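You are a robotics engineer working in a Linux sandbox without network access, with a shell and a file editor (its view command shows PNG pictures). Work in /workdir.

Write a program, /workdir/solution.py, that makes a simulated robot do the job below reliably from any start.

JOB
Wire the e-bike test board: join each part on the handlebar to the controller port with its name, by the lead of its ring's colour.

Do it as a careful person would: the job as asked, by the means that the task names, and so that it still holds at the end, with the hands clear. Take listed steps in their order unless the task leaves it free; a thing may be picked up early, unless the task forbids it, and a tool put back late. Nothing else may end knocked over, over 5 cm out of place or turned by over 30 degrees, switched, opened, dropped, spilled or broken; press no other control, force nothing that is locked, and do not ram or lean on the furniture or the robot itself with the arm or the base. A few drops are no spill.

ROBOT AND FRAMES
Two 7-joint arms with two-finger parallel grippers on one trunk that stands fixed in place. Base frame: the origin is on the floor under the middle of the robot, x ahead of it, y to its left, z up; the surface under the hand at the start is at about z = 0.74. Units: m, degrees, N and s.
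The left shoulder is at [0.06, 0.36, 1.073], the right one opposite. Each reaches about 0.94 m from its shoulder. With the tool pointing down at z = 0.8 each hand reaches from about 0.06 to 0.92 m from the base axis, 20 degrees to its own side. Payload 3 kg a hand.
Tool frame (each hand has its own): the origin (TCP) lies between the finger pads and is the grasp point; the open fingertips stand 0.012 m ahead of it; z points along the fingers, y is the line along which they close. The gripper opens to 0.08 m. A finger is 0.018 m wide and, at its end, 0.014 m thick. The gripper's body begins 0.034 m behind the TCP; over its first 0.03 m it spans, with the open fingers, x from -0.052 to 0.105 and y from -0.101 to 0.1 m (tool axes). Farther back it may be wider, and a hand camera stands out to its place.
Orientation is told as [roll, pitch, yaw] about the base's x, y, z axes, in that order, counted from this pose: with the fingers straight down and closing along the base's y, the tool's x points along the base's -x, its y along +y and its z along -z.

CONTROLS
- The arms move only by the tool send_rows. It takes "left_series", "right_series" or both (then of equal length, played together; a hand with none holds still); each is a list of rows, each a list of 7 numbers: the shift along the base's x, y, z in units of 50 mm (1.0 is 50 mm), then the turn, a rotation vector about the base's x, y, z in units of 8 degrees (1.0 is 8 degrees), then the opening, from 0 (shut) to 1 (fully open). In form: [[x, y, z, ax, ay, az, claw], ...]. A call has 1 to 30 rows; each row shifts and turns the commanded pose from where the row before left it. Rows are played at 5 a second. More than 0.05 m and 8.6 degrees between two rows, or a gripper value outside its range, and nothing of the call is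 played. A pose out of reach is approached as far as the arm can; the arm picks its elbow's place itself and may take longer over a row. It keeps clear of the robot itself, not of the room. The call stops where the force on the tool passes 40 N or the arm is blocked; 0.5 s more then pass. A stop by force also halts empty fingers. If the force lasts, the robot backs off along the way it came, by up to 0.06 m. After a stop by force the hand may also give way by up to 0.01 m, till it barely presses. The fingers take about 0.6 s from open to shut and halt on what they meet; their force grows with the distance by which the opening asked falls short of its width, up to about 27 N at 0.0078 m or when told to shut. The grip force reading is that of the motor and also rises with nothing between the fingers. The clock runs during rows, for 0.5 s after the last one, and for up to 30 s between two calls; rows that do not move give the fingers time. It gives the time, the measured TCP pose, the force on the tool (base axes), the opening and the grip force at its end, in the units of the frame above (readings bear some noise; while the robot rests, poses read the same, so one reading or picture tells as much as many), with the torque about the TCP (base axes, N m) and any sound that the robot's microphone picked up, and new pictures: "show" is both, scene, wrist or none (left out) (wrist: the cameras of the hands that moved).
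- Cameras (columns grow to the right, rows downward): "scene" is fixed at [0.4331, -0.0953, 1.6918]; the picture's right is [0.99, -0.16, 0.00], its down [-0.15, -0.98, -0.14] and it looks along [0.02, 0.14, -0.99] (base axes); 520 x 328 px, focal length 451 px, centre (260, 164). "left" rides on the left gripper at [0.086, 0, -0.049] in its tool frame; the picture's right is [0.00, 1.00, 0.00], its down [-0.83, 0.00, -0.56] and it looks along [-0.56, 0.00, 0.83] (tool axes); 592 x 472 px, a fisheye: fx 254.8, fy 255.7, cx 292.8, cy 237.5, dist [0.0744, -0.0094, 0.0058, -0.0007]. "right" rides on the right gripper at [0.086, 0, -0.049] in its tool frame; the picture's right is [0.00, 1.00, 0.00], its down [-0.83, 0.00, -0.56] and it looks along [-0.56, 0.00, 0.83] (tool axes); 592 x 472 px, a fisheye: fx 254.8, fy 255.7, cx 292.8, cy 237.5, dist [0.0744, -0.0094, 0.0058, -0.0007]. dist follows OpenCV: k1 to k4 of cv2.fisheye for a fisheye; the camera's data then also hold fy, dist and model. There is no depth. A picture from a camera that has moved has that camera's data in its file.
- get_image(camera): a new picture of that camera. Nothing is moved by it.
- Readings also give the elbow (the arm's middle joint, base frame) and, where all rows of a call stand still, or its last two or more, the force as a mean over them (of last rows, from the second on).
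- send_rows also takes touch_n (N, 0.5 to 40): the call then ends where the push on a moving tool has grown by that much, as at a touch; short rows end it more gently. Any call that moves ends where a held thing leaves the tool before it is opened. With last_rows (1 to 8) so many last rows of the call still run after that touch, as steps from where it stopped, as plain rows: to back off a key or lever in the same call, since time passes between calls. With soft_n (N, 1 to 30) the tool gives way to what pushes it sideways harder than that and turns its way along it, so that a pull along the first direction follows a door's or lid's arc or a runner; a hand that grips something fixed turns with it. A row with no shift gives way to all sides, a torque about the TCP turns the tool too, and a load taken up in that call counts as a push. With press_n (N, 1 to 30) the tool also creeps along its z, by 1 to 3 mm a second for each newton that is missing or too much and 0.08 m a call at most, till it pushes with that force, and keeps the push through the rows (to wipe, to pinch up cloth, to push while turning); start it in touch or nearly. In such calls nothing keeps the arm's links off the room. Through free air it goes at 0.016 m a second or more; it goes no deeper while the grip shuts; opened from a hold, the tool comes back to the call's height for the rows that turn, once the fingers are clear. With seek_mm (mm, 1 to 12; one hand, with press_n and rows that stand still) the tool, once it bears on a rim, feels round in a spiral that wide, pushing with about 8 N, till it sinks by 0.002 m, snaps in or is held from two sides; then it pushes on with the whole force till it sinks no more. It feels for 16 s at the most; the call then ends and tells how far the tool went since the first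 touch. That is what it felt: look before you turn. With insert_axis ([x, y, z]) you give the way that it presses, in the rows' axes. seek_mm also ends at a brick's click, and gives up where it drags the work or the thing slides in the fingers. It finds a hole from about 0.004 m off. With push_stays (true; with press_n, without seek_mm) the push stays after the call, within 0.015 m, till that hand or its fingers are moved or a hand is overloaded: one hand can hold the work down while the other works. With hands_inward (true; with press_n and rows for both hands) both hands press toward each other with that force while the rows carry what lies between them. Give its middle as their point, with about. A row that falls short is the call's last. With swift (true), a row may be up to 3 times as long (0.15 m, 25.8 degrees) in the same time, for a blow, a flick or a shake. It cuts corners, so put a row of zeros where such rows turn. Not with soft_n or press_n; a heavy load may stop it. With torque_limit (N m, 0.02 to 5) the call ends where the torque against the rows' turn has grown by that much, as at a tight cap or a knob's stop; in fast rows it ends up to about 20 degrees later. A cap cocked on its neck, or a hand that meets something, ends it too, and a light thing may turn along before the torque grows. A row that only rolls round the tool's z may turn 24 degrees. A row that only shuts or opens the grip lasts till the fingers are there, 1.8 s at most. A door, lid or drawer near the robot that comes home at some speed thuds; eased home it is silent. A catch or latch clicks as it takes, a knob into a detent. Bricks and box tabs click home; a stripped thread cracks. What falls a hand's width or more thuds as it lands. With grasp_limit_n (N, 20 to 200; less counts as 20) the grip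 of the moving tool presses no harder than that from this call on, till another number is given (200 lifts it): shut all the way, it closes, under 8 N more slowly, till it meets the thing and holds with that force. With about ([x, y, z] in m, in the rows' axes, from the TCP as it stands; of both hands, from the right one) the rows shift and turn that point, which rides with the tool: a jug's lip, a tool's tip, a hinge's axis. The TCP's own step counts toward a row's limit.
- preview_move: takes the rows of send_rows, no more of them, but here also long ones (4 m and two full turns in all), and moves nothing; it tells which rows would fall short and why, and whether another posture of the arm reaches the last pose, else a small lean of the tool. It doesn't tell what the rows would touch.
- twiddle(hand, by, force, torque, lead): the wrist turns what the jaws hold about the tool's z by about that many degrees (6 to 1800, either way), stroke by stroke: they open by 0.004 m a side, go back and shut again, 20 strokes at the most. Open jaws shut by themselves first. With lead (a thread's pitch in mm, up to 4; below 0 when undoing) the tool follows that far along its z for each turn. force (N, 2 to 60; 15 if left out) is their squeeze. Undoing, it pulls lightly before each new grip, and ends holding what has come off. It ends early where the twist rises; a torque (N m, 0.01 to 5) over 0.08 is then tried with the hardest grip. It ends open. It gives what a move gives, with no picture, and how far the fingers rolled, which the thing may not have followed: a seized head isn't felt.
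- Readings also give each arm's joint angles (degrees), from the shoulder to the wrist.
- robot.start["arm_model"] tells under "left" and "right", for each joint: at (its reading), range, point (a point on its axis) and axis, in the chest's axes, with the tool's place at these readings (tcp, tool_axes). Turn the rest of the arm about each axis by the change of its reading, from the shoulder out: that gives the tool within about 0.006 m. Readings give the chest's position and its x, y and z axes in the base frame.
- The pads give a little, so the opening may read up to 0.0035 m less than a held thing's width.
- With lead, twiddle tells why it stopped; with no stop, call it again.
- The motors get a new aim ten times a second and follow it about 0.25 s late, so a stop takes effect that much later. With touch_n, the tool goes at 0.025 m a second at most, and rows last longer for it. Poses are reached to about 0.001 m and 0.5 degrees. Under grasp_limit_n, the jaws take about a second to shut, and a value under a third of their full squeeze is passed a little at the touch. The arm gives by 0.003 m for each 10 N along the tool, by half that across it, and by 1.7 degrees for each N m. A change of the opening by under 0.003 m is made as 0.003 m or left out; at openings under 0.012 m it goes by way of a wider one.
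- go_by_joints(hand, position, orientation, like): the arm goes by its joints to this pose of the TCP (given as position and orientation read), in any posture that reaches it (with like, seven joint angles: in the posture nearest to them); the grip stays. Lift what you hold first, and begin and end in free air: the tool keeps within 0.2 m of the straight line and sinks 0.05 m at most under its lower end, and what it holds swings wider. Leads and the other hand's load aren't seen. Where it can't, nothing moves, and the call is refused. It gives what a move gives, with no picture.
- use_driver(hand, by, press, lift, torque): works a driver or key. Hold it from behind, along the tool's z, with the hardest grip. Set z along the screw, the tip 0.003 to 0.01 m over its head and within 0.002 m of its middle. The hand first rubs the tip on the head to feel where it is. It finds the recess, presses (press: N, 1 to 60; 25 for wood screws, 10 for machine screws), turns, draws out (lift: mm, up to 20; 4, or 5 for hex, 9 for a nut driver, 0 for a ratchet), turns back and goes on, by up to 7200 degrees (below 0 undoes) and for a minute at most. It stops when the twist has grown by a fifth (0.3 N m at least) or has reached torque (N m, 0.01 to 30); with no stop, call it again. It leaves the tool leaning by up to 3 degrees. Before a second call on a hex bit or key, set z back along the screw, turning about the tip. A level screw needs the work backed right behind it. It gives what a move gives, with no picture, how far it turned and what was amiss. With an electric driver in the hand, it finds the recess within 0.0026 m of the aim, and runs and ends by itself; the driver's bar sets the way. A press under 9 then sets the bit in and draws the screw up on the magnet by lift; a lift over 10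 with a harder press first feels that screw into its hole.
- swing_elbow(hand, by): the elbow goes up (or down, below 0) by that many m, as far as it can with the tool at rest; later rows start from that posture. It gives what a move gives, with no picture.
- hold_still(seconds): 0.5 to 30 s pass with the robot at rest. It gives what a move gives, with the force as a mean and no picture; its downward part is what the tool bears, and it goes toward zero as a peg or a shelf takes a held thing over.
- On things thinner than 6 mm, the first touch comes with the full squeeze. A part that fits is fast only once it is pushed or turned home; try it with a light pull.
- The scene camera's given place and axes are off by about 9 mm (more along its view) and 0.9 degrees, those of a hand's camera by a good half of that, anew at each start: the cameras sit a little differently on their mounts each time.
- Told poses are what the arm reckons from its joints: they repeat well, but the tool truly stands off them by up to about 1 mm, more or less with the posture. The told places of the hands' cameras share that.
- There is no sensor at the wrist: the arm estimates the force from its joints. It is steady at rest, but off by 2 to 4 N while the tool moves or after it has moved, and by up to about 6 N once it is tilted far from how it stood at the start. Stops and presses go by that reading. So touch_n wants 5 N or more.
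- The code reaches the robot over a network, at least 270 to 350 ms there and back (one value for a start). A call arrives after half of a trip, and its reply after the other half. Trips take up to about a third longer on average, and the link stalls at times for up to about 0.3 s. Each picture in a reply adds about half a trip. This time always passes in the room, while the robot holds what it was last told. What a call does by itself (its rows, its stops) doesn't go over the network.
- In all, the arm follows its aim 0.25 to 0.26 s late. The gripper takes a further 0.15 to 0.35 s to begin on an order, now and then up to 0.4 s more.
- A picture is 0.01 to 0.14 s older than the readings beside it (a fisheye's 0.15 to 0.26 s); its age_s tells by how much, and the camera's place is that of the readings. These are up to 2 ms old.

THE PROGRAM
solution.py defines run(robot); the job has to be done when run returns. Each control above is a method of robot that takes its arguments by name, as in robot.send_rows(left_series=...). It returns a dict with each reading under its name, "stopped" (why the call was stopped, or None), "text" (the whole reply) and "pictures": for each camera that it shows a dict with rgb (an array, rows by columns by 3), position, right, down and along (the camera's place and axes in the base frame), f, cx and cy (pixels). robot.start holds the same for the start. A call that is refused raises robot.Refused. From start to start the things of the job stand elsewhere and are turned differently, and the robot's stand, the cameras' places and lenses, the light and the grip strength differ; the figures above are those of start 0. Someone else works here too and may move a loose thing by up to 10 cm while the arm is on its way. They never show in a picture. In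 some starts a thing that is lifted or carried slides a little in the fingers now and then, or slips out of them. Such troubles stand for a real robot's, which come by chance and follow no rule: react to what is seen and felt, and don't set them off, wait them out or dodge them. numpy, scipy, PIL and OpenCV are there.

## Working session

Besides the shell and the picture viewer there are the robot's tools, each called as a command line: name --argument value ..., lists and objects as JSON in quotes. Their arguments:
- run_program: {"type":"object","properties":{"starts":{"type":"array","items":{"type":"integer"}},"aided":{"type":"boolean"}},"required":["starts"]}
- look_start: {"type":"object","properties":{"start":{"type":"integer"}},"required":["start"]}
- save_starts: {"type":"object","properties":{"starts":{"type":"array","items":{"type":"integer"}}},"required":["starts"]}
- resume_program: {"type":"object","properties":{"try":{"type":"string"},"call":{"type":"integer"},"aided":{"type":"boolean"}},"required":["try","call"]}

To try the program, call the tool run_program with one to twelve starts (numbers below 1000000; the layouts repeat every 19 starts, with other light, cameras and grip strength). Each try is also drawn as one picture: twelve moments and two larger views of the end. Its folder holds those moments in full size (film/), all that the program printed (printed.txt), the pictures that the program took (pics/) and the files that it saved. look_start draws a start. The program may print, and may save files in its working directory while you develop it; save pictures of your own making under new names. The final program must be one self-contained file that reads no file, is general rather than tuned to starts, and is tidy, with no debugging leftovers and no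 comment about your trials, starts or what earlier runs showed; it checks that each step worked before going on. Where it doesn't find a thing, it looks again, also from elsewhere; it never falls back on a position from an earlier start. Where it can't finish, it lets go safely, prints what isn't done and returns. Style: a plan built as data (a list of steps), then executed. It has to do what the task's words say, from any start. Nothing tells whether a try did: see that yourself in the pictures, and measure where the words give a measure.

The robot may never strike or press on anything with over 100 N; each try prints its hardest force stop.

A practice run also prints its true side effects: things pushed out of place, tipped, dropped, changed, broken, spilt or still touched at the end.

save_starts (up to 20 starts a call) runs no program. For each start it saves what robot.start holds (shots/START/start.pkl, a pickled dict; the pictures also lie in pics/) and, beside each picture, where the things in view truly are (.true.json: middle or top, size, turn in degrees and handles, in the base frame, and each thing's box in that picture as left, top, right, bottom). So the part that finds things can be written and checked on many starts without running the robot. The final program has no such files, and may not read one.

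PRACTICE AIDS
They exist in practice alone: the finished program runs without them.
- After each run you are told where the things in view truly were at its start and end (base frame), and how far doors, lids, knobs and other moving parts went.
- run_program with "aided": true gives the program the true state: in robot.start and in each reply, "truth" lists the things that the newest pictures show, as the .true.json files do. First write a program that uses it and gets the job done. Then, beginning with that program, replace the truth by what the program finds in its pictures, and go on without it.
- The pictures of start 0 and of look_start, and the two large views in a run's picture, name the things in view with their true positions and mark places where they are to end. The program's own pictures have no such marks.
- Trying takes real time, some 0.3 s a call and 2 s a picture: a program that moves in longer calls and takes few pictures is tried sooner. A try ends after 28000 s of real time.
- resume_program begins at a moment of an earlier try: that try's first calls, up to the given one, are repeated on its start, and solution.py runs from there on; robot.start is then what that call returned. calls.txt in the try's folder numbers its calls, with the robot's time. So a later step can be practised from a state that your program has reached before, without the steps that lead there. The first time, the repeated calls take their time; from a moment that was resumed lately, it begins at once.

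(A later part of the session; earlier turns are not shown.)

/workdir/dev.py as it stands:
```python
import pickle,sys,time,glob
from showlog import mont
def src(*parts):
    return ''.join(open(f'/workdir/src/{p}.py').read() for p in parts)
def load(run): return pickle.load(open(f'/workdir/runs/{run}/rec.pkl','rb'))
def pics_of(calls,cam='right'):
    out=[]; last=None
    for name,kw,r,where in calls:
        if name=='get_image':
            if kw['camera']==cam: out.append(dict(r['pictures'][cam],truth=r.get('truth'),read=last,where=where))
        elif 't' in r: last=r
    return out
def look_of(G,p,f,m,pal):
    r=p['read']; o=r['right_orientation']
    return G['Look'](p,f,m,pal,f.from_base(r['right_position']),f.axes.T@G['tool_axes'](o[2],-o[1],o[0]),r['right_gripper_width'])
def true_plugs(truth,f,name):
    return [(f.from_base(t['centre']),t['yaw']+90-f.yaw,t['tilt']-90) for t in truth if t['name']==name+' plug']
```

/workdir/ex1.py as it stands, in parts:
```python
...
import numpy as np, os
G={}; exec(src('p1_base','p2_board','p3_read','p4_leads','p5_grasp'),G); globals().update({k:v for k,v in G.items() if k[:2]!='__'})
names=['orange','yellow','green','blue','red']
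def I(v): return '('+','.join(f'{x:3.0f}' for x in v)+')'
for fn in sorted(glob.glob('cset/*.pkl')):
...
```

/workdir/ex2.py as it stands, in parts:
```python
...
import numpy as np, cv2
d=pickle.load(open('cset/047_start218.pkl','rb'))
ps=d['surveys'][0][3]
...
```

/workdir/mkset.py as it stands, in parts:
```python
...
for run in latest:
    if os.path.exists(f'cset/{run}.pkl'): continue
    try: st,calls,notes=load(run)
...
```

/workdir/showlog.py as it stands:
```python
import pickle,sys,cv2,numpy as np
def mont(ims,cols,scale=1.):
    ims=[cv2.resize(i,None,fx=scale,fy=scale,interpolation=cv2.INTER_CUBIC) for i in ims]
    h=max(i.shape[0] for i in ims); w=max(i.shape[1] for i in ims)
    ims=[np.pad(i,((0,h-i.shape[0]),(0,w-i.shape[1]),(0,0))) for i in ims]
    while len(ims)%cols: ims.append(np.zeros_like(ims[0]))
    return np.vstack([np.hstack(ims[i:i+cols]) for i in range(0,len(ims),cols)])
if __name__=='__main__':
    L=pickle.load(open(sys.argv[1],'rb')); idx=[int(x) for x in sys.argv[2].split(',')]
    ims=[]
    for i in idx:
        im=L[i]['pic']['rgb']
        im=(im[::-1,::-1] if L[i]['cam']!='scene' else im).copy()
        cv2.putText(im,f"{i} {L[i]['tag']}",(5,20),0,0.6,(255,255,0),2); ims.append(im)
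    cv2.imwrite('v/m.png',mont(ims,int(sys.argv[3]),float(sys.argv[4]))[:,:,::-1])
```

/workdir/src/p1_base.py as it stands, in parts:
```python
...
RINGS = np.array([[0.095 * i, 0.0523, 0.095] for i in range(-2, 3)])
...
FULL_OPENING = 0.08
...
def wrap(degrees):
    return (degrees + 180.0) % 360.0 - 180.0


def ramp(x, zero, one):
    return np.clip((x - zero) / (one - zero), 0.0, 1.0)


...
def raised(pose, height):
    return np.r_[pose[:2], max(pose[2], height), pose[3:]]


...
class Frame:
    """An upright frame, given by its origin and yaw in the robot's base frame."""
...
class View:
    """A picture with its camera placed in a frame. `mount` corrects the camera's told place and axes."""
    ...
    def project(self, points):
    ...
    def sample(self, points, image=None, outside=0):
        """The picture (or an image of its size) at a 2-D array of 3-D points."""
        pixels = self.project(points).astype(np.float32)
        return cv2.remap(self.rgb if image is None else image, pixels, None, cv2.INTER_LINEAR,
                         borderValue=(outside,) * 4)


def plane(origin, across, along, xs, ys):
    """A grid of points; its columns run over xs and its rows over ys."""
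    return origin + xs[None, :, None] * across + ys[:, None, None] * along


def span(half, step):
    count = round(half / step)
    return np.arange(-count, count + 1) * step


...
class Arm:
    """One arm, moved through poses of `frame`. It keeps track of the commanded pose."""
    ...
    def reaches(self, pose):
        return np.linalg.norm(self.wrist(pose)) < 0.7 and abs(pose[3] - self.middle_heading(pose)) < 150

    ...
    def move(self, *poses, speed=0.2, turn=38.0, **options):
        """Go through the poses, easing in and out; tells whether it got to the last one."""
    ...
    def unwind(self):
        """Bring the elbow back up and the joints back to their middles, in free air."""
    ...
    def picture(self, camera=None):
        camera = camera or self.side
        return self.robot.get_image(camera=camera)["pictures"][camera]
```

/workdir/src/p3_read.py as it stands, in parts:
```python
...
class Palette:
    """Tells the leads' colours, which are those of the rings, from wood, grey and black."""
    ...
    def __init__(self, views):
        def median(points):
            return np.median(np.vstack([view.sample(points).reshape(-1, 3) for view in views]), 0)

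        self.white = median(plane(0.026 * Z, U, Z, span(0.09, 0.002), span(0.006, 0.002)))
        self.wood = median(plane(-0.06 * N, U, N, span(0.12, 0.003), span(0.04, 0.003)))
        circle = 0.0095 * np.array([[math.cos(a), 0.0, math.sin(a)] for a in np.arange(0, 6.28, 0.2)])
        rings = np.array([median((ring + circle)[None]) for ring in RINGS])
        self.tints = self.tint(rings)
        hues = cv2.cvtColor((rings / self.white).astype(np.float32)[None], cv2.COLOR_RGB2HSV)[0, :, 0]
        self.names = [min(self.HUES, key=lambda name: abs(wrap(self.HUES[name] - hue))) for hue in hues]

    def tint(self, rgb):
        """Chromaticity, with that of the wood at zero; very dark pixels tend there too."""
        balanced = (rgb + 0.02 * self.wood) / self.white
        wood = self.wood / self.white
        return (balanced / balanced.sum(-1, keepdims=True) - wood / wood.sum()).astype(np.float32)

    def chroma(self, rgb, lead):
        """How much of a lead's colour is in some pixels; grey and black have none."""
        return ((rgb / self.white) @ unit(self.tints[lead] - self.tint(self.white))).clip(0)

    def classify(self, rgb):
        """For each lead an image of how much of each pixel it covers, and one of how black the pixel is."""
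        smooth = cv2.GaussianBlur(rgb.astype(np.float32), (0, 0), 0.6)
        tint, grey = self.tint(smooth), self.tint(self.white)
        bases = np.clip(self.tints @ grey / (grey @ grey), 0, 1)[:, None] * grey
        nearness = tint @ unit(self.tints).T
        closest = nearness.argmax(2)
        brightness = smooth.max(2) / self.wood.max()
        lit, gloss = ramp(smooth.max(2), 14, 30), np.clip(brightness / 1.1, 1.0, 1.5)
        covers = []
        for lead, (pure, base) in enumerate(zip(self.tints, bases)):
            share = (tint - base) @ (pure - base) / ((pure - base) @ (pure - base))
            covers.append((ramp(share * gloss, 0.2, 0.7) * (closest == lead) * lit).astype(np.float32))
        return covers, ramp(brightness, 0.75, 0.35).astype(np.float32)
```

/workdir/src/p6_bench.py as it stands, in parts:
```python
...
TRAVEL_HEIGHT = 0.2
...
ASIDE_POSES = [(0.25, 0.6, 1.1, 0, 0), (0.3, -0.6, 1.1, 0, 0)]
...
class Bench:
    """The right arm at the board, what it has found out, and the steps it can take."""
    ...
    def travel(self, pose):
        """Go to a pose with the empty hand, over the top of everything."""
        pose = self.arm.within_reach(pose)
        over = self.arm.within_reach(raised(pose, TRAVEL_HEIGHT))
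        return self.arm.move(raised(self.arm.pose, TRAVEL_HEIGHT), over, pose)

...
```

View /workdir/v/m.png

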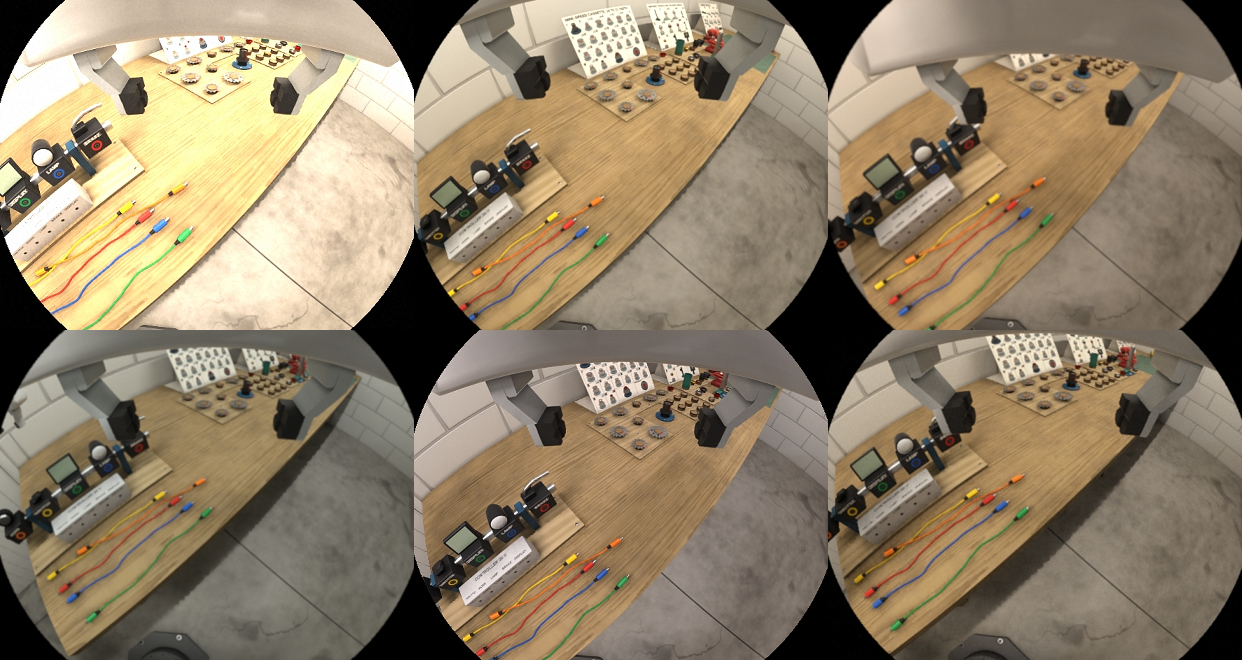

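```bash
cd /workdir; cat > ex5.py <<'E'
from dev import *
import numpy as np, os, cv2
G={}; exec(src('p1_base','p2_board','p3_read','p4_leads','p5_grasp'),G); globals().update({k:v for k,v in G.items() if k[:2]!='__'})
def I(v): return '('+','.join(f'{x:3.0f}' for x in v)+')'
for fn in sorted(glob.glob('cset/047*.pkl'))[:9]:
    d=pickle.load(open(fn,'rb')); i,fr,m,ps=d['surveys'][0]; f=Frame(*fr)
    out=[]
    for u in (-0.05,0.1,0.25):
        out.append(I([np.median(View(p,f,m).sample(plane(-0.1*N+u*U,U,N,span(0.03,0.003),span(0.06,0.003)))[...,2]) for p in ps]))
    print(fn[5:-4],*out)
d=pickle.load(open('cset/047_start218.pkl','rb')); i,fr,m,ps=d['surveys'][0]; f=Frame(*fr)
ims=[]
for nm in ('orange','yellow','red'):
    for p in ps+[d['read'][1]]:
        v=View(p,f,m)
        for c,h,pi in sorted(true_plugs(ps[1]['truth'],f,nm),key=lambda t:t[0][0]):
            x,y=v.project(c).round().astype(int); im=np.pad(p['rgb'],((300,300),(300,300),(0,0)))
            ims.append(cv2.resize(im[y+300-14:y+300+14,x+300-24:x+300+24][::-1,::-1],None,fx=4,fy=4,interpolation=cv2.INTER_NEAREST))
cv2.imwrite('v/m.png',mont(ims,8,1)[:,:,::-1])
for nm in ('orange','yellow','red'):
    c,h,pi=max(true_plugs(ps[1]['truth'],f,nm),key=lambda t:t[0][0]); x,y=View(ps[0],f,m).project(c).round().astype(int)
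    print(nm,*[I(q) for q in ps[0]['rgb'][y-8:y+8,x]])
pal=Palette([View(p,f,m) for p in d['read']])
circle = 0.0095 * np.array([[math.cos(a), 0.0, math.sin(a)] for a in np.arange(0, 6.28, 0.2)])
print([I(np.median(np.vstack([View(p,f,m).sample((ring+circle)[None])[0] for p in d['read']]),0)) for ring in RINGS])
E
python ex5.py
```

```text
047_start212 ( 90, 82, 85) ( 87, 78, 89) ( 88, 78, 98)
047_start213 ( 69, 69, 67) ( 64, 61, 67) ( 65, 60, 73)
047_start214 ( 75, 72, 69) ( 73, 65, 69) ( 70, 62, 72)
047_start215 ( 70, 66, 69) ( 66, 56, 68) ( 63, 52, 71)
047_start216 ( 95, 90, 95) ( 87, 80,100) ( 77, 76,106)
047_start217 ( 81, 81, 75) ( 77, 74, 79) ( 73, 68, 82)
047_start218 (176,142,164) (172,137,167) (171,140,180)
047_start219 ( 76, 65, 73) ( 77, 72, 77) ( 80, 69, 82)
047_start221 ( 74, 68, 67) ( 72, 65, 71) ( 65, 59, 72)
orange (255,215,136) (252,211,113) (252,213, 85) (252,218, 67) (242,218, 60) (255,251,102) (255,255,121) (255,255,131) (255,255,132) (255,255,121) (255,255,103) (244,226, 63) (251,225, 73) (249,217, 96) (255,221,127) (252,221,140)
yellow (252,197,133) (223,172, 99) (233,197, 85) (255,254, 94) (255,251, 63) (253,251, 53) (254,254, 60) (255,255, 77) (255,255, 99) (255,255,103) (255,255, 96) (255,255, 83) (252,249, 76) (252,249, 95) (255,247,130) (255,233,147)
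red (255,216,150) (255,208,149) (244,141, 96) (238,102, 71) (244, 97, 76) (245,107, 88) (255,144,124) (255,179,156) (255,179,155) (255,178,153) (255,169,144) (239,114, 86) (228,105, 69) (255,167,117) (255,210,149) (255,207,140)
['(251,136, 49)', '(255,239, 48)', '( 68,186, 91)', '( 68,112,198)', '(240, 72, 58)']
```

View /workdir/v/m.png

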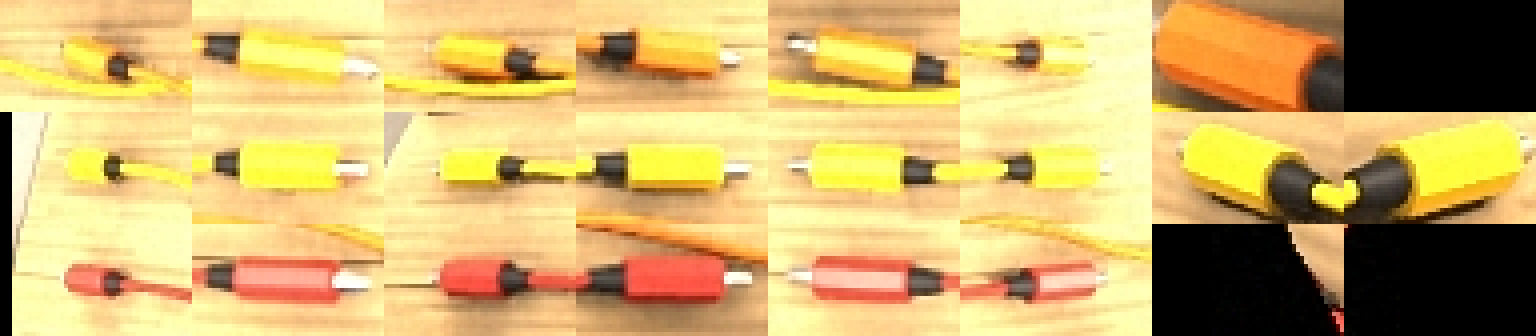

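```bash
cd /workdir; cat xb.sh build.py final.py; ls src; python tl.py 047_start218 | head -60
```

```text
python build.py "$@" && sed -i 's/model = robot.start\["arm_model"\]\[side\]/model = {"point": [[0.06, -0.36, 0]]}/' solution.py
import sys
parts=sys.argv[1:]
open('/workdir/solution.py','w').write(''.join(open(f'/workdir/src/{p}.py').read() for p in parts))
import re
parts='p1_base p2_board p3_read p4_leads p5_grasp p6_bench'.split()
s=''.join(open(f'/workdir/src/{p}.py').read() for p in parts)
s=''.join(l for l in s.splitlines(True) if not re.match(r'\s*note\(',l))
assert 'note(' not in s
open('/workdir/solution.py','w').write(s)
dev_rec.py
p1_base.py
p2_board.py
p3_read.py
p4_leads.py
p5_grasp.py
p6_bench.py
x_dbg.py
x_ins.py
x_lay.py
x_lay2.py
x_lay3.py
x_lay4.py
x_lay5.py
x_lay6.py
x_lay7.py
x_lay8.py
x_see.py
x_see2.py
x_survey.py
   names [1 0 4 2 3] 1.21
  #19 sv 02210  
#19 t30 take (3, 20.0) blue
  #27 sv 02221  found (-161,-124,6,179,0)0.79 (193,-129,6,-0,0)0.79 true (-163,-122,6,179,0) (193,-128,6,-1,0)
  #29 hover sq (187,-129,16,-0,20) o22 c0.0 fit (193,-129,6,-1,-1)0.69 true (193,-128,6,-1,0)
  #41 hold (5.9,9.1,p0) seen (9.6,p0) true (-0.9,5.8,8.9) p0
  t5.8  #44 seek 2 end-want (-0.5,1.1,-0.4) SNAP 2s
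#48 t106 take (3, 28.0) blue
  #57 sv 02210  found (260,-122,6,15,0)0.73 true (260,-121,7,15,0)
  #59 hover sq (255,-125,16,15,28) o20 c0.2 fit (260,-121,6,15,-1)0.81 true (260,-121,7,15,0)
    #60 t133 send/pick (255,-124,18,16,28,0) F(-0,-1,3) w19.8  the force on the tool changed by as much as  
  #74 sv 02210  found (242,-138,6,13,0)0.76 true (241,-137,7,14,0)
  #76 hover sq (236,-139,16,13,28) o22 c0.0 fit (241,-137,6,14,-1)0.81 true (241,-137,7,14,0)
  #83 hold (5.3,10.1,p0) seen (10.2,p0) true (-0.7,5.8,9.2) p0
  t6.6  #86 seek 8 end-want (-0.1,-0.9,1.2) SNAP 2s
#90 t194 take (2, 20.0) green
  #99 sv 02200  found (-139,-189,6,-177,0)0.82 (214,-175,6,2,0)0.68 true (-141,-188,6,-178,0) (214,-174,6,2,0)
  #101 hover sq (208,-175,16,2,20) o22 c0.0 fit (214,-174,6,2,-1)0.55 true (214,-174,6,2,0)
  column -15
  #113 hold (5.0,9.0,p0) seen (9.1,p0) true (-0.3,4.5,8.0) p0
  t6.5  #116 seek 4 end-want (0.3,0.3,-0.3) SNAP 2s
#120 t264 take (2, 28.0) green
  #129 sv 02000  found true (76,-260,-132,-114,-86)
  #137 sv 02000  found true (76,-260,-132,-114,-86)
  #145 sv 02000  found true (76,-260,-132,-114,-86)
  #154 sv 02000  
    #157 t338 send/withdraw (79,-44,49,90,20,-0) F(1,1,-0) w12.0  ['heard: pop']
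  column -10
  #169 hold (6.9,8.5,p0) seen (9.0,p2) true (-0.4,6.8,8.3) p3
  t7.6  #172 seek 4 end-want (-0.3,-0.6,-0.5) SNAP 2s
#175 t384 take (2, 28.0) green
  #184 sv 02100  found (329,-116,6,18,0)0.86 true (329,-115,7,19,0)
  #186 hover sq (323,-118,16,18,28) o22 c0.0 fit (329,-115,6,19,-1)0.84 true (329,-115,7,19,0)
  #193 hold (5.1,10.1,p0) seen (10.3,p0) true (0.4,5.7,9.3) p0
  t6.4  #196 seek 7 end-want (0.2,-0.4,0.1) SNAP 2s
#200 t435 take (1, 20.0) yellow
  #209 sv 02000  found (-190,-38,6,176,0)0.62 (163,-52,6,-2,0)0.53 true (-193,-37,7,177,0) (162,-51,7,-2,0)
  #211 hover pinch (163,-52,13,-2,0) o18 c1.6 fit (162,-51,6,-2,-1)0.65 true (162,-51,7,-2,0)
    #212 t464 send/pick (163,-51,17,-2,0,0) F(2,-1,3) w18.2  the force on the tool changed by as much as  
  #226 sv 02000  found (320,-109,6,-3,0)0.61 (-31,-63,6,179,0)0.61 true (-33,-63,7,178,0) (320,-108,7,-4,0)
  #228 hover sq (314,-109,16,-3,20) o22 c0.0 fit (321,-109,6,-3,-1)0.87 true (320,-108,7,-4,0)
  #240 hold (6.0,9.3,p0) seen (9.3,p0) true (0.4,6.6,8.7) p0
  t6.2  #243 seek 0 end-want (-0.1,-0.1,0.3) SNAP 2s
#247 t544 take (1, 28.0) yellow
  #255 sv 01000  found (178,-135,6,12,0)0.63 true (179,-134,7,12,0)
  #257 hover sq (173,-137,16,12,28) o22 c0.0 fit (179,-135,6,13,-1)0.69 true (179,-134,7,12,0)
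  #264 hold (5.6,9.1,p0) seen (8.6,p-1) true (-0.1,6.1,8.0) p-1
  t6.8  #267 seek 6 end-want (0.0,-0.8,0.0) SNAP 2s
#271 t594 take (0, 20.0) orange
  #280 sv 00000  found true (-26,-57,7,169,0) (327,-94,7,-1,0)
  #288 sv 00001  found true (-26,-57,7,169,0) (327,-94,7,-1,0)
  #296 sv 00000  found true (-26,-57,7,169,0) (327,-94,7,-1,0)
  #305 sv 00000  
#305 t651 take (0, 20.0) orange
  #313 sv 00002  found true (-26,-57,7,169,0) (327,-94,7,-1,0)
  #321 sv 00000  found true (-26,-57,7,169,0) (327,-94,7,-1,0)
  #330 sv 00000  
#330 t696 take (0, 20.0) orange
  #338 sv 00000  found true (-26,-57,7,169,0) (327,-94,7,-1,0)
  #346 sv 00000  found true (-26,-57,7,169,0) (327,-94,7,-1,0)
```

```bash
cd /workdir; python - <<'E'
from dev import *
d=pickle.load(open('cset/047_start218.pkl','rb')); print(d['surveys'][0][1:3])
E
cat > src/x_obl.py <<'E'


CANDS = [(0.30,-0.10,0.20,165,22),(0.30,-0.14,0.20,135,22),(0.28,-0.17,0.2,105,25),(0.20,-0.06,0.22,170,25),
         (0.10,-0.18,0.22,90,25),(0.08,-0.17,0.30,90,22),(0.10,-0.12,0.2,90,22),
         (-0.08,-0.17,0.2,75,25),(-0.14,-0.12,0.2,40,22),(-0.02,-0.10,0.2,20,25),(0.12,-0.10,0.2,10,25),(-0.05,-0.12,0.2,150,22)]
def run(robot):
    b = Bench(robot)
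    Arm(robot, "left").move(ASIDE_POSES[0])
    b.arm.frame = Frame(*FR)
    b.arm.move(raised(b.arm.pose, TRAVEL_HEIGHT)); b.arm.opening = FULL_OPENING; b.arm.unwind()
    for pose in CANDS:
        ok = b.travel(pose); b.arm.picture()
        print(pose, b.arm.reaches(np.array(pose)), ok, (b.arm.pose - pose).round(3))
E
```

```text
((array([0.57259207, 0.05519742, 0.73956329]), -45.04921349126065), array([ 0.00052949,  0.0017133 , -0.00759486,  0.00151966, -0.00266097,
        0.00331265]))
```

```bash
cd /workdir; sed -i 's/Frame(\*FR)/Frame((0.57259, 0.0552, 0.73956), -45.049)/' src/x_obl.py; sh xb.sh p1_base p2_board p3_read p4_leads p5_grasp p6_bench x_obl dev_rec; grep -n "" runs/047_start218/calls.txt | sed -n '199,203p' | cut -c1-150
```

```text
199:199 432.9 s send_rows
200:200 434.7 s send_rows
201:201 436.3 s send_rows
202:202 438.9 s send_rows
203:203 440.8 s go_by_joints
```

run_program --starts '[218]' --aided true

```text
start 218: the program ran to its end; ended at 44 s after 27 calls; force stops 0; side effects: none; picture: runs/052_start218/film.png
truly, at the start (base frame, m): orange lead middle [0.591, -0.058, 0.743]; orange plug middle [0.488, 0.087, 0.747], turned 33.0 degrees; orange plug middle [0.696, -0.201, 0.746], turned -144.0 degrees; yellow lead middle [0.53, 0.035, 0.743]; yellow plug middle [0.41, 0.165, 0.746], turned 42.0 degrees; yellow plug middle [0.651, -0.095, 0.746], turned -137.0 degrees; green lead middle [0.471, -0.098, 0.743]; green plug middle [0.34, 0.022, 0.746], turned 47.0 degrees; green plug middle [0.601, -0.219, 0.746], turned -133.0 degrees; blue lead middle [0.494, -0.044, 0.743]; blue plug middle [0.371, 0.084, 0.746], turned 44.0 degrees; blue plug middle [0.618, -0.172, 0.746], turned -136.0 degrees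; red lead middle [0.511, -0.012, 0.743]; red plug middle [0.387, 0.116, 0.746], turned 44.0 degrees; red plug middle [0.635, -0.139, 0.746], turned -136.0 degrees
truly, at the end (base frame, m): orange lead middle [0.591, -0.058, 0.743]; orange plug middle [0.488, 0.087, 0.747], turned 33.0 degrees; orange plug middle [0.696, -0.201, 0.746], turned -144.0 degrees; yellow lead middle [0.53, 0.035, 0.743]; yellow plug middle [0.41, 0.165, 0.746], turned 42.0 degrees; yellow plug middle [0.651, -0.095, 0.746], turned -137.0 degrees; green lead middle [0.471, -0.098, 0.743]; green plug middle [0.34, 0.022, 0.746], turned 47.0 degrees; green plug middle [0.601, -0.219, 0.746], turned -133.0 degrees; blue lead middle [0.494, -0.044, 0.743]; blue plug middle [0.371, 0.084, 0.746], turned 44.0 degrees; blue plug middle [0.618, -0.172, 0.746], turned -136.0 degrees; red lead middle [0.511, -0.012, 0.743]; red plug middle [0.387, 0.116, 0.746], turned 44.0 degrees; red plug middle [0.635, -0.139, 0.746], turned -136.0 degrees
(0.3, -0.1, 0.2, 165, 22) True True [-0.    -0.001 -0.001 -0.151 -0.1  ]
(0.3, -0.14, 0.2, 135, 22) True True [-0.    -0.    -0.001 -0.151  0.1  ]
(0.28, -0.17, 0.2, 105, 25) True True [ 0.001 -0.001  0.    -0.251  0.   ]
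(0.2, -0.06, 0.22, 170, 25) True True [-0.    -0.    -0.    -0.051  0.1  ]
(0.1, -0.18, 0.22, 90, 25) True True [ 0.    -0.001 -0.    -0.051  0.3  ]
(0.08, -0.17, 0.3, 90, 22) True True [ 0.    -0.001 -0.001 -0.051  0.1  ]
(0.1, -0.12, 0.2, 90, 22) True True [ 0.    -0.001 -0.001 -0.051  0.1  ]
(-0.08, -0.17, 0.2, 75, 25) True True [ 0.    -0.001 -0.001  0.049 -0.1  ]
(-0.14, -0.12, 0.2, 40, 22) True True [ 0.    -0.001 -0.001  0.149 -0.3  ]
(-0.02, -0.1, 0.2, 20, 25) True True [ 0.001 -0.001 -0.001  0.149 -0.1  ]
(0.12, -0.1, 0.2, 10, 25) True True [ 0.001 -0.001 -0.001  0.049 -0.3  ]
(-0.05, -0.12, 0.2, 150, 22) True True [-0.    -0.001 -0.001 -0.351  0.   ]
real s 63 cpu 1 sim 43.5
```

resume_program --try "047_start218" --call 247 --aided true

```text
start 218: the program ran to its end; ended at 587 s after 27 calls; force stops 0; side effects: none; picture: runs/053_start218/film.png
truly, at the start (base frame, m): orange lead middle [0.591, -0.058, 0.743]; orange plug middle [0.488, 0.087, 0.747], turned 33.0 degrees; orange plug middle [0.696, -0.201, 0.746], turned -144.0 degrees; yellow lead middle [0.53, 0.035, 0.743]; yellow plug middle [0.41, 0.165, 0.746], turned 42.0 degrees; yellow plug middle [0.651, -0.095, 0.746], turned -137.0 degrees; green lead middle [0.471, -0.098, 0.743]; green plug middle [0.34, 0.022, 0.746], turned 47.0 degrees; green plug middle [0.601, -0.219, 0.746], turned -133.0 degrees; blue lead middle [0.494, -0.044, 0.743]; blue plug middle [0.371, 0.084, 0.746], turned 44.0 degrees; blue plug middle [0.618, -0.172, 0.746], turned -136.0 degrees; red lead middle [0.511, -0.012, 0.743]; red plug middle [0.387, 0.116, 0.746], turned 44.0 degrees; red plug middle [0.635, -0.139, 0.746], turned -136.0 degrees
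truly, at the end (base frame, m): orange lead middle [0.616, -0.104, 0.743]; orange plug middle [0.511, 0.039, 0.747], turned 32.0 degrees; orange plug middle [0.732, -0.239, 0.747], turned -136.0 degrees; yellow lead middle [0.493, -0.043, 0.752]; yellow plug middle [0.595, -0.175, 0.747], turned -127.0 degrees; yellow plug middle [0.506, 0.103, 0.78], turned -45.0 degrees; green lead middle [0.568, -0.037, 0.795]; green plug middle [0.6, 0.083, 0.835], turned -44.0 degrees; green plug middle [0.619, -0.01, 0.78], turned -45.0 degrees; blue lead middle [0.569, -0.038, 0.776]; blue plug middle [0.667, 0.015, 0.835], turned -43.0 degrees; blue plug middle [0.563, 0.046, 0.78], turned -45.0 degrees; red lead middle [0.511, -0.012, 0.743]; red plug middle [0.387, 0.116, 0.747], turned 44.0 degrees; red plug middle [0.634, -0.14, 0.747], turned -136.0 degrees
(0.3, -0.1, 0.2, 165, 22) True True [-0.    -0.001 -0.     0.349  0.1  ]
(0.3, -0.14, 0.2, 135, 22) True True [-0.    -0.001  0.    -0.051  0.2  ]
(0.28, -0.17, 0.2, 105, 25) True True [-0.001 -0.001  0.001  0.249  0.3  ]
(0.2, -0.06, 0.22, 170, 25) True True [-0.001 -0.001  0.001  0.249  0.2  ]
(0.1, -0.18, 0.22, 90, 25) True True [-0.001 -0.001 -0.     0.349  0.5  ]
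(0.08, -0.17, 0.3, 90, 22) True True [-0.    -0.002  0.001  0.349  0.2  ]
(0.1, -0.12, 0.2, 90, 22) True True [-0.    -0.001  0.     0.249  0.2  ]
(-0.08, -0.17, 0.2, 75, 25) True True [ 0.    -0.002  0.     0.249  0.2  ]
(-0.14, -0.12, 0.2, 40, 22) True True [-0.001 -0.002  0.     0.049  0.1  ]
(-0.02, -0.1, 0.2, 20, 25) True True [ 0.    -0.001  0.001  0.149  0.1  ]
(0.12, -0.1, 0.2, 10, 25) True True [ 0.    -0.001  0.     0.349  0.3  ]
(-0.05, -0.12, 0.2, 150, 22) True True [ 0.001 -0.     0.001  0.449  0.2  ]
real s 66 cpu 2 sim 586.4
```

```bash
cd /workdir; cat > ex6.py <<'E'
from dev import *
import numpy as np, os, cv2
G={}; exec(src('p1_base','p2_board','p3_read','p4_leads','p5_grasp'),G); globals().update({k:v for k,v in G.items() if k[:2]!='__'})
d=pickle.load(open('cset/047_start218.pkl','rb')); i,fr,m,_=d['surveys'][0]; f=Frame(*fr)
pal=Palette([View(p,f,m) for p in d['read']])
COL=np.array([(255,128,0),(255,255,0),(0,200,0),(0,80,255),(255,0,0)])
def show(l): return (np.tensordot(np.array(l.covers),COL,(0,0))+l.black[...,None]*70*(1-l.coloured[...,None])).clip(0,255).astype(np.uint8)[::-1,::-1]
if __name__=='__main__':
    ps=pics_of(load('053_start218')[1]); ims=[]
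    for k in (0,2,4,5,8,9):
        l=look_of(G,ps[k],f,m,pal); ims+=[ps[k]['rgb'][::-1,::-1],show(l)]
    cv2.imwrite('v/m.png',mont(ims,4,0.75)[:,:,::-1])
E
python ex6.py
```

```text
(no output)
```

View /workdir/v/m.png

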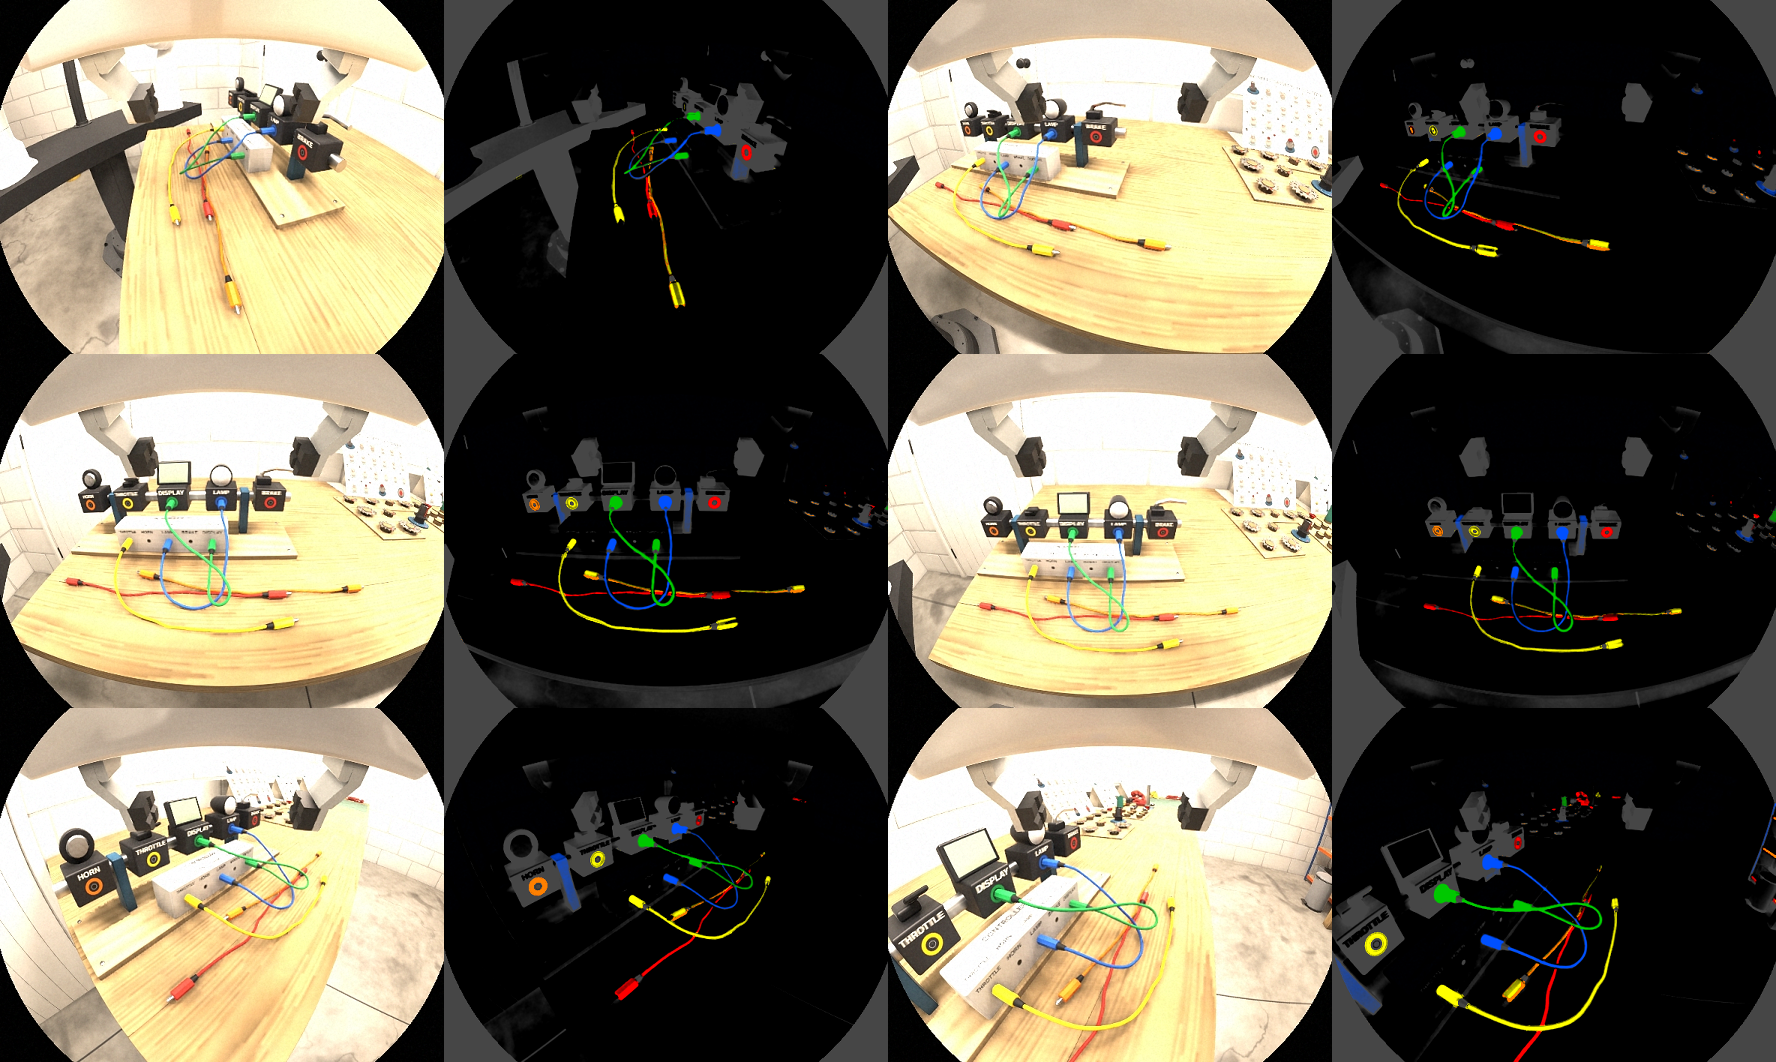

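```bash
cd /workdir; cat > ex7.py <<'E'
from dev import *
import numpy as np, os, cv2
G={}; exec(src('p1_base','p2_board','p3_read','p4_leads','p5_grasp'),G); globals().update({k:v for k,v in G.items() if k[:2]!='__'})
circle = 0.0095 * np.array([[math.cos(a), 0.0, math.sin(a)] for a in np.arange(0, 6.28, 0.2)])
H=np.zeros((5,12,10)); W=[]; RES=[[] for _ in range(5)]
for run in '039_start109 039_start110 039_start111 046_start204 046_start206 046_start211 047_start213 047_start215 047_start233 047_start234'.split():
    d=pickle.load(open(f'cset/{run}.pkl','rb')); i,fr,m,_=d['surveys'][0]; f=Frame(*fr)
    vs=[View(p,f,m) for p in d['read']]; pal=Palette(vs)
    rings=np.array([np.median(np.vstack([v.sample((ring+circle)[None])[0] for v in vs]),0) for ring in RINGS])
    print(run,(rings/pal.white).round(2).tolist())
    for p in sum([s[3] for s in d['surveys'][:2]],[])+[h[1] for h in d['hovers'][:3]]:
        l=look_of(G,p,f,m,pal)
        tab=l.sample(plane(-0.11*N+0.1*U,U,N,span(0.3,0.004),span(0.09,0.004))).reshape(-1,3); tab=tab[tab.max(1)>20]
        W.append(tab[::5]/pal.wood)
        for k in range(5):
            mask=cv2.erode((l.covers[k]>0.5).astype(np.uint8),np.ones((3,3)))>0
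            px=p['rgb'][mask]/pal.white; A=np.c_[rings[k]/pal.white,np.ones(3)]
            if not len(px): continue
            x=np.linalg.lstsq(A,px.T,rcond=None)[0]; RES[k].append((px.T-A@x).T)
            H[k]+=np.histogram2d(x[0],x[1],[np.arange(0,2.41,0.2),np.arange(-0.8,1.21,0.2)])[0]
np.set_printoptions(linewidth=150,suppress=True)
for k in (0,1,4): print(k,np.vstack(RES[k]).mean(0).round(3),np.vstack(RES[k]).std(0).round(3)); print((H[k]/H[k].sum()*1000).round().astype(int))
W=np.vstack(W); print(np.percentile(W,[1,10,50,90,99],0).round(2)); print(np.percentile(W[:,2]/W[:,1],[10,25,50,75,90]),np.percentile(W[:,0]/W[:,1],[10,25,50,75,90]))
E
python ex7.py
```

```text
039_start109 [[1.45, 0.73, 0.26], [1.61, 1.39, 0.29], [0.29, 1.01, 0.53], [0.29, 0.59, 1.24], [1.14, 0.32, 0.28]]
039_start110 [[1.59, 0.78, 0.32], [1.73, 1.5, 0.35], [0.3, 1.08, 0.57], [0.29, 0.6, 1.33], [1.2, 0.36, 0.32]]
039_start111 [[1.44, 0.71, 0.28], [1.61, 1.39, 0.31], [0.3, 1.04, 0.56], [0.3, 0.62, 1.36], [1.21, 0.34, 0.31]]
046_start204 [[1.46, 0.78, 0.32], [1.61, 1.42, 0.29], [0.29, 1.03, 0.56], [0.28, 0.61, 1.32], [1.25, 0.37, 0.32]]
046_start206 [[1.57, 0.79, 0.32], [1.71, 1.48, 0.3], [0.31, 1.09, 0.56], [0.29, 0.63, 1.36], [1.2, 0.35, 0.32]]
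046_start211 [[1.53, 0.76, 0.31], [1.66, 1.45, 0.31], [0.3, 1.05, 0.56], [0.29, 0.6, 1.31], [1.21, 0.35, 0.31]]
047_start213 [[1.52, 0.74, 0.31], [1.61, 1.39, 0.3], [0.29, 1.02, 0.54], [0.28, 0.57, 1.23], [1.16, 0.33, 0.3]]
047_start215 [[1.43, 0.71, 0.28], [1.57, 1.39, 0.28], [0.28, 0.97, 0.51], [0.27, 0.57, 1.28], [1.1, 0.3, 0.26]]
047_start233 [[1.55, 0.79, 0.33], [1.64, 1.43, 0.35], [0.28, 1.0, 0.53], [0.26, 0.57, 1.12], [1.1, 0.3, 0.27]]
047_start234 [[1.7, 0.82, 0.33], [1.82, 1.57, 0.3], [0.3, 1.15, 0.56], [0.29, 0.65, 1.33], [1.15, 0.35, 0.3]]
0 [-0.012  0.033 -0.021] [0.012 0.033 0.021]
[[  0   0   0   0   0   0   0   0   0   0]
 [  0   0   0   7   3   0   0   0   0   0]
 [  0   0   0  22  11   0   0   0   0   0]
 [  0   0   1  62  29   2   0   0   0   0]
 [  0   0   2 152  45   3   2   0   0   0]
 [  0   0   3 160  95  29   5   1   0   0]
 [  0   0   1 107  88  44   6   1   0   0]
 [  0   0   1  43  46  13   2   0   0   0]
 [  0   0   0   6   8   0   0   0   0   0]
 [  0   0   0   0   0   0   0   0   0   0]
 [  0   0   0   0   0   0   0   0   0   0]
 [  0   0   0   0   0   0   0   0   0   0]]
1 [-0.004  0.004 -0.001] [0.022 0.026 0.004]
[[  0   0   0   0   0   0   0   0   0   0]
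 [  0   0   0   6   5   0   0   0   0   0]
 [  0   0   0  18  28   6   0   0   0   0]
 [  0   0   4  28  33   8   1   0   0   0]
 [  0   0  15  47  46  89  29   4   1   0]
 [  0   0  13  31  56 136  65   6   0   0]
 [  0   0  10  49  70  62  18   1   0   0]
 [  0   0   2  51  42  10   2   0   0   0]
 [  0   0   1   4   1   0   0   0   0   0]
 [  0   0   0   0   0   0   0   0   0   0]
 [  0   0   0   0   0   0   0   0   0   0]
 [  0   0   0   0   0   0   0   0   0   0]]
4 [-0.     0.006 -0.006] [0.001 0.021 0.021]
[[  0   0   0   0   0   0   0   0   0   0]
 [  0   0   0   1   0   0   0   0   0   0]
 [  0   0   0  10  10   0   0   0   0   0]
 [  0   0   0  47  39   1   0   0   0   0]
 [  0   0   0  84  37   2   0   0   0   0]
 [  0   0   1  90  75   6   1   1   0   0]
 [  0   0   0  69 158  24   7   3   0   0]
 [  0   0   0  58 144  24  12   3   1   0]
 [  0   0   0  27  45   7   2   0   0   0]
 [  0   0   0   2   5   1   0   0   0   0]
 [  0   0   0   0   0   0   0   0   0   0]
 [  0   0   0   0   0   0   0   0   0   0]]
[[0.31 0.37 0.31]
 [0.88 0.89 0.87]
 [1.19 1.24 1.34]
 [1.41 1.48 1.64]
 [1.74 1.72 1.98]]
[1.00740741 1.05211268 1.07937541 1.1033566  1.1298913 ] [0.92433257 0.93719672 0.95146167 0.96699029 0.98946404]
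```

```bash
cd /workdir; cp -r src src_bak4; python - <<'E'
import re
s=open('src/p3_read.py').read()
s=s.replace('''        self.names = [min(self.HUES, key=lambda name: abs(wrap(self.HUES[name] - hue))) for hue in hues]
''','''        self.names = [min(self.HUES, key=lambda name: abs(wrap(self.HUES[name] - hue))) for hue in hues]
        self.glare_covers = self.glare_table(rings)

    def glare_table(self, rings):
        """How much of a clipped pixel each lead is likely to cover, from leads drawn in all kinds of light."""
        random, count = np.random.default_rng(0), 600000

        def lit(colours, dimmest, brightest, gloss):
            return (colours * random.triangular(dimmest, (dimmest + brightest) / 2, brightest, (count, 1))
                    + self.white * random.normal(0.0, gloss, (count, 1)).clip(-0.2 * gloss / 0.22) )

        leads, cover = random.integers(len(rings), size=count), random.uniform(-3, 2.5, (count, 1)).clip(0, 1)
        ground = np.where(random.random((count, 1)) < 0.8, lit(self.wood, 0.5, 1.9, 0.0), lit(self.white, 0.0, 3.0, 0.0))
        ground += self.white * random.normal(0.08, 0.08, (count, 1))
        rgb = cover * lit(rings[leads], 0.3, 1.9, 0.22) + (1 - cover) * ground
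        bins = (rgb * random.normal(1.0, 0.025, (count, 3))).clip(0, 255).astype(int).T // 8
        table = np.zeros((32, 32, 32, len(rings) + 1), np.float32)
        np.add.at(table, (*bins, leads), cover[:, 0])
        np.add.at(table, (*bins, -1), 1.0)
        table = ndimage.gaussian_filter(table, (0.8, 0.7, 0.7, 0), mode="nearest")
        return table[..., :-1] / (table[..., -1:] + 0.01)
''')
s=s.replace('''        covers = []
        for lead, (pure, base) in enumerate(zip(self.tints, bases)):
            share = (tint - base) @ (pure - base) / ((pure - base) @ (pure - base))
            covers.append((ramp(share * gloss, 0.2, 0.7) * (closest == lead) * lit).astype(np.float32))
        return covers, ramp(brightness, 0.75, 0.35).astype(np.float32)
''','''        covers = []
        for lead, (pure, base) in enumerate(zip(self.tints, bases)):
            share = (tint - base) @ (pure - base) / ((pure - base) @ (pure - base))
            covers.append((ramp(share * gloss, 0.2, 0.7) * (closest == lead) * lit).astype(np.float32))
        covers = np.stack(covers, 2)
        clipped = smooth.max(2) > 240
        covers[clipped] = self.glare_covers[tuple(smooth[clipped].astype(int).T // 8)]
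        around = cv2.GaussianBlur(covers ** 3, (0, 0), 2.5)
        likely = covers[clipped]
        label = (around[clipped] * (likely > 0.1 * likely.max(1, keepdims=True))).argmax(1)
        covers[clipped] = ramp(likely.sum(1), 0.2, 0.7)[:, None] * np.eye(len(self.tints))[label]
        return list(np.moveaxis(covers, 2, 0).copy()), ramp(brightness, 0.75, 0.35).astype(np.float32)
''')
open('src/p3_read.py','w').write(s)
E
cat > ex8.py <<'E'
from ex6 import *
ims=[]
def crop(im,l): 
    return im[120:400,:]
for p in d['surveys'][0][3]+pics_of(load('053_start218')[1])[0:5:4]+d['surveys'][-1][3][:1]:
    l=look_of(G,p,f,m,pal); ims+=[p['rgb'][::-1,::-1][130:430],show(l)[130:430]]
cv2.imwrite('v/m.png',mont(ims,4,0.8)[:,:,::-1])
E
time python ex8.py
```

```text
real	0m1.832s
user	0m2.441s
sys	0m0.160s
```

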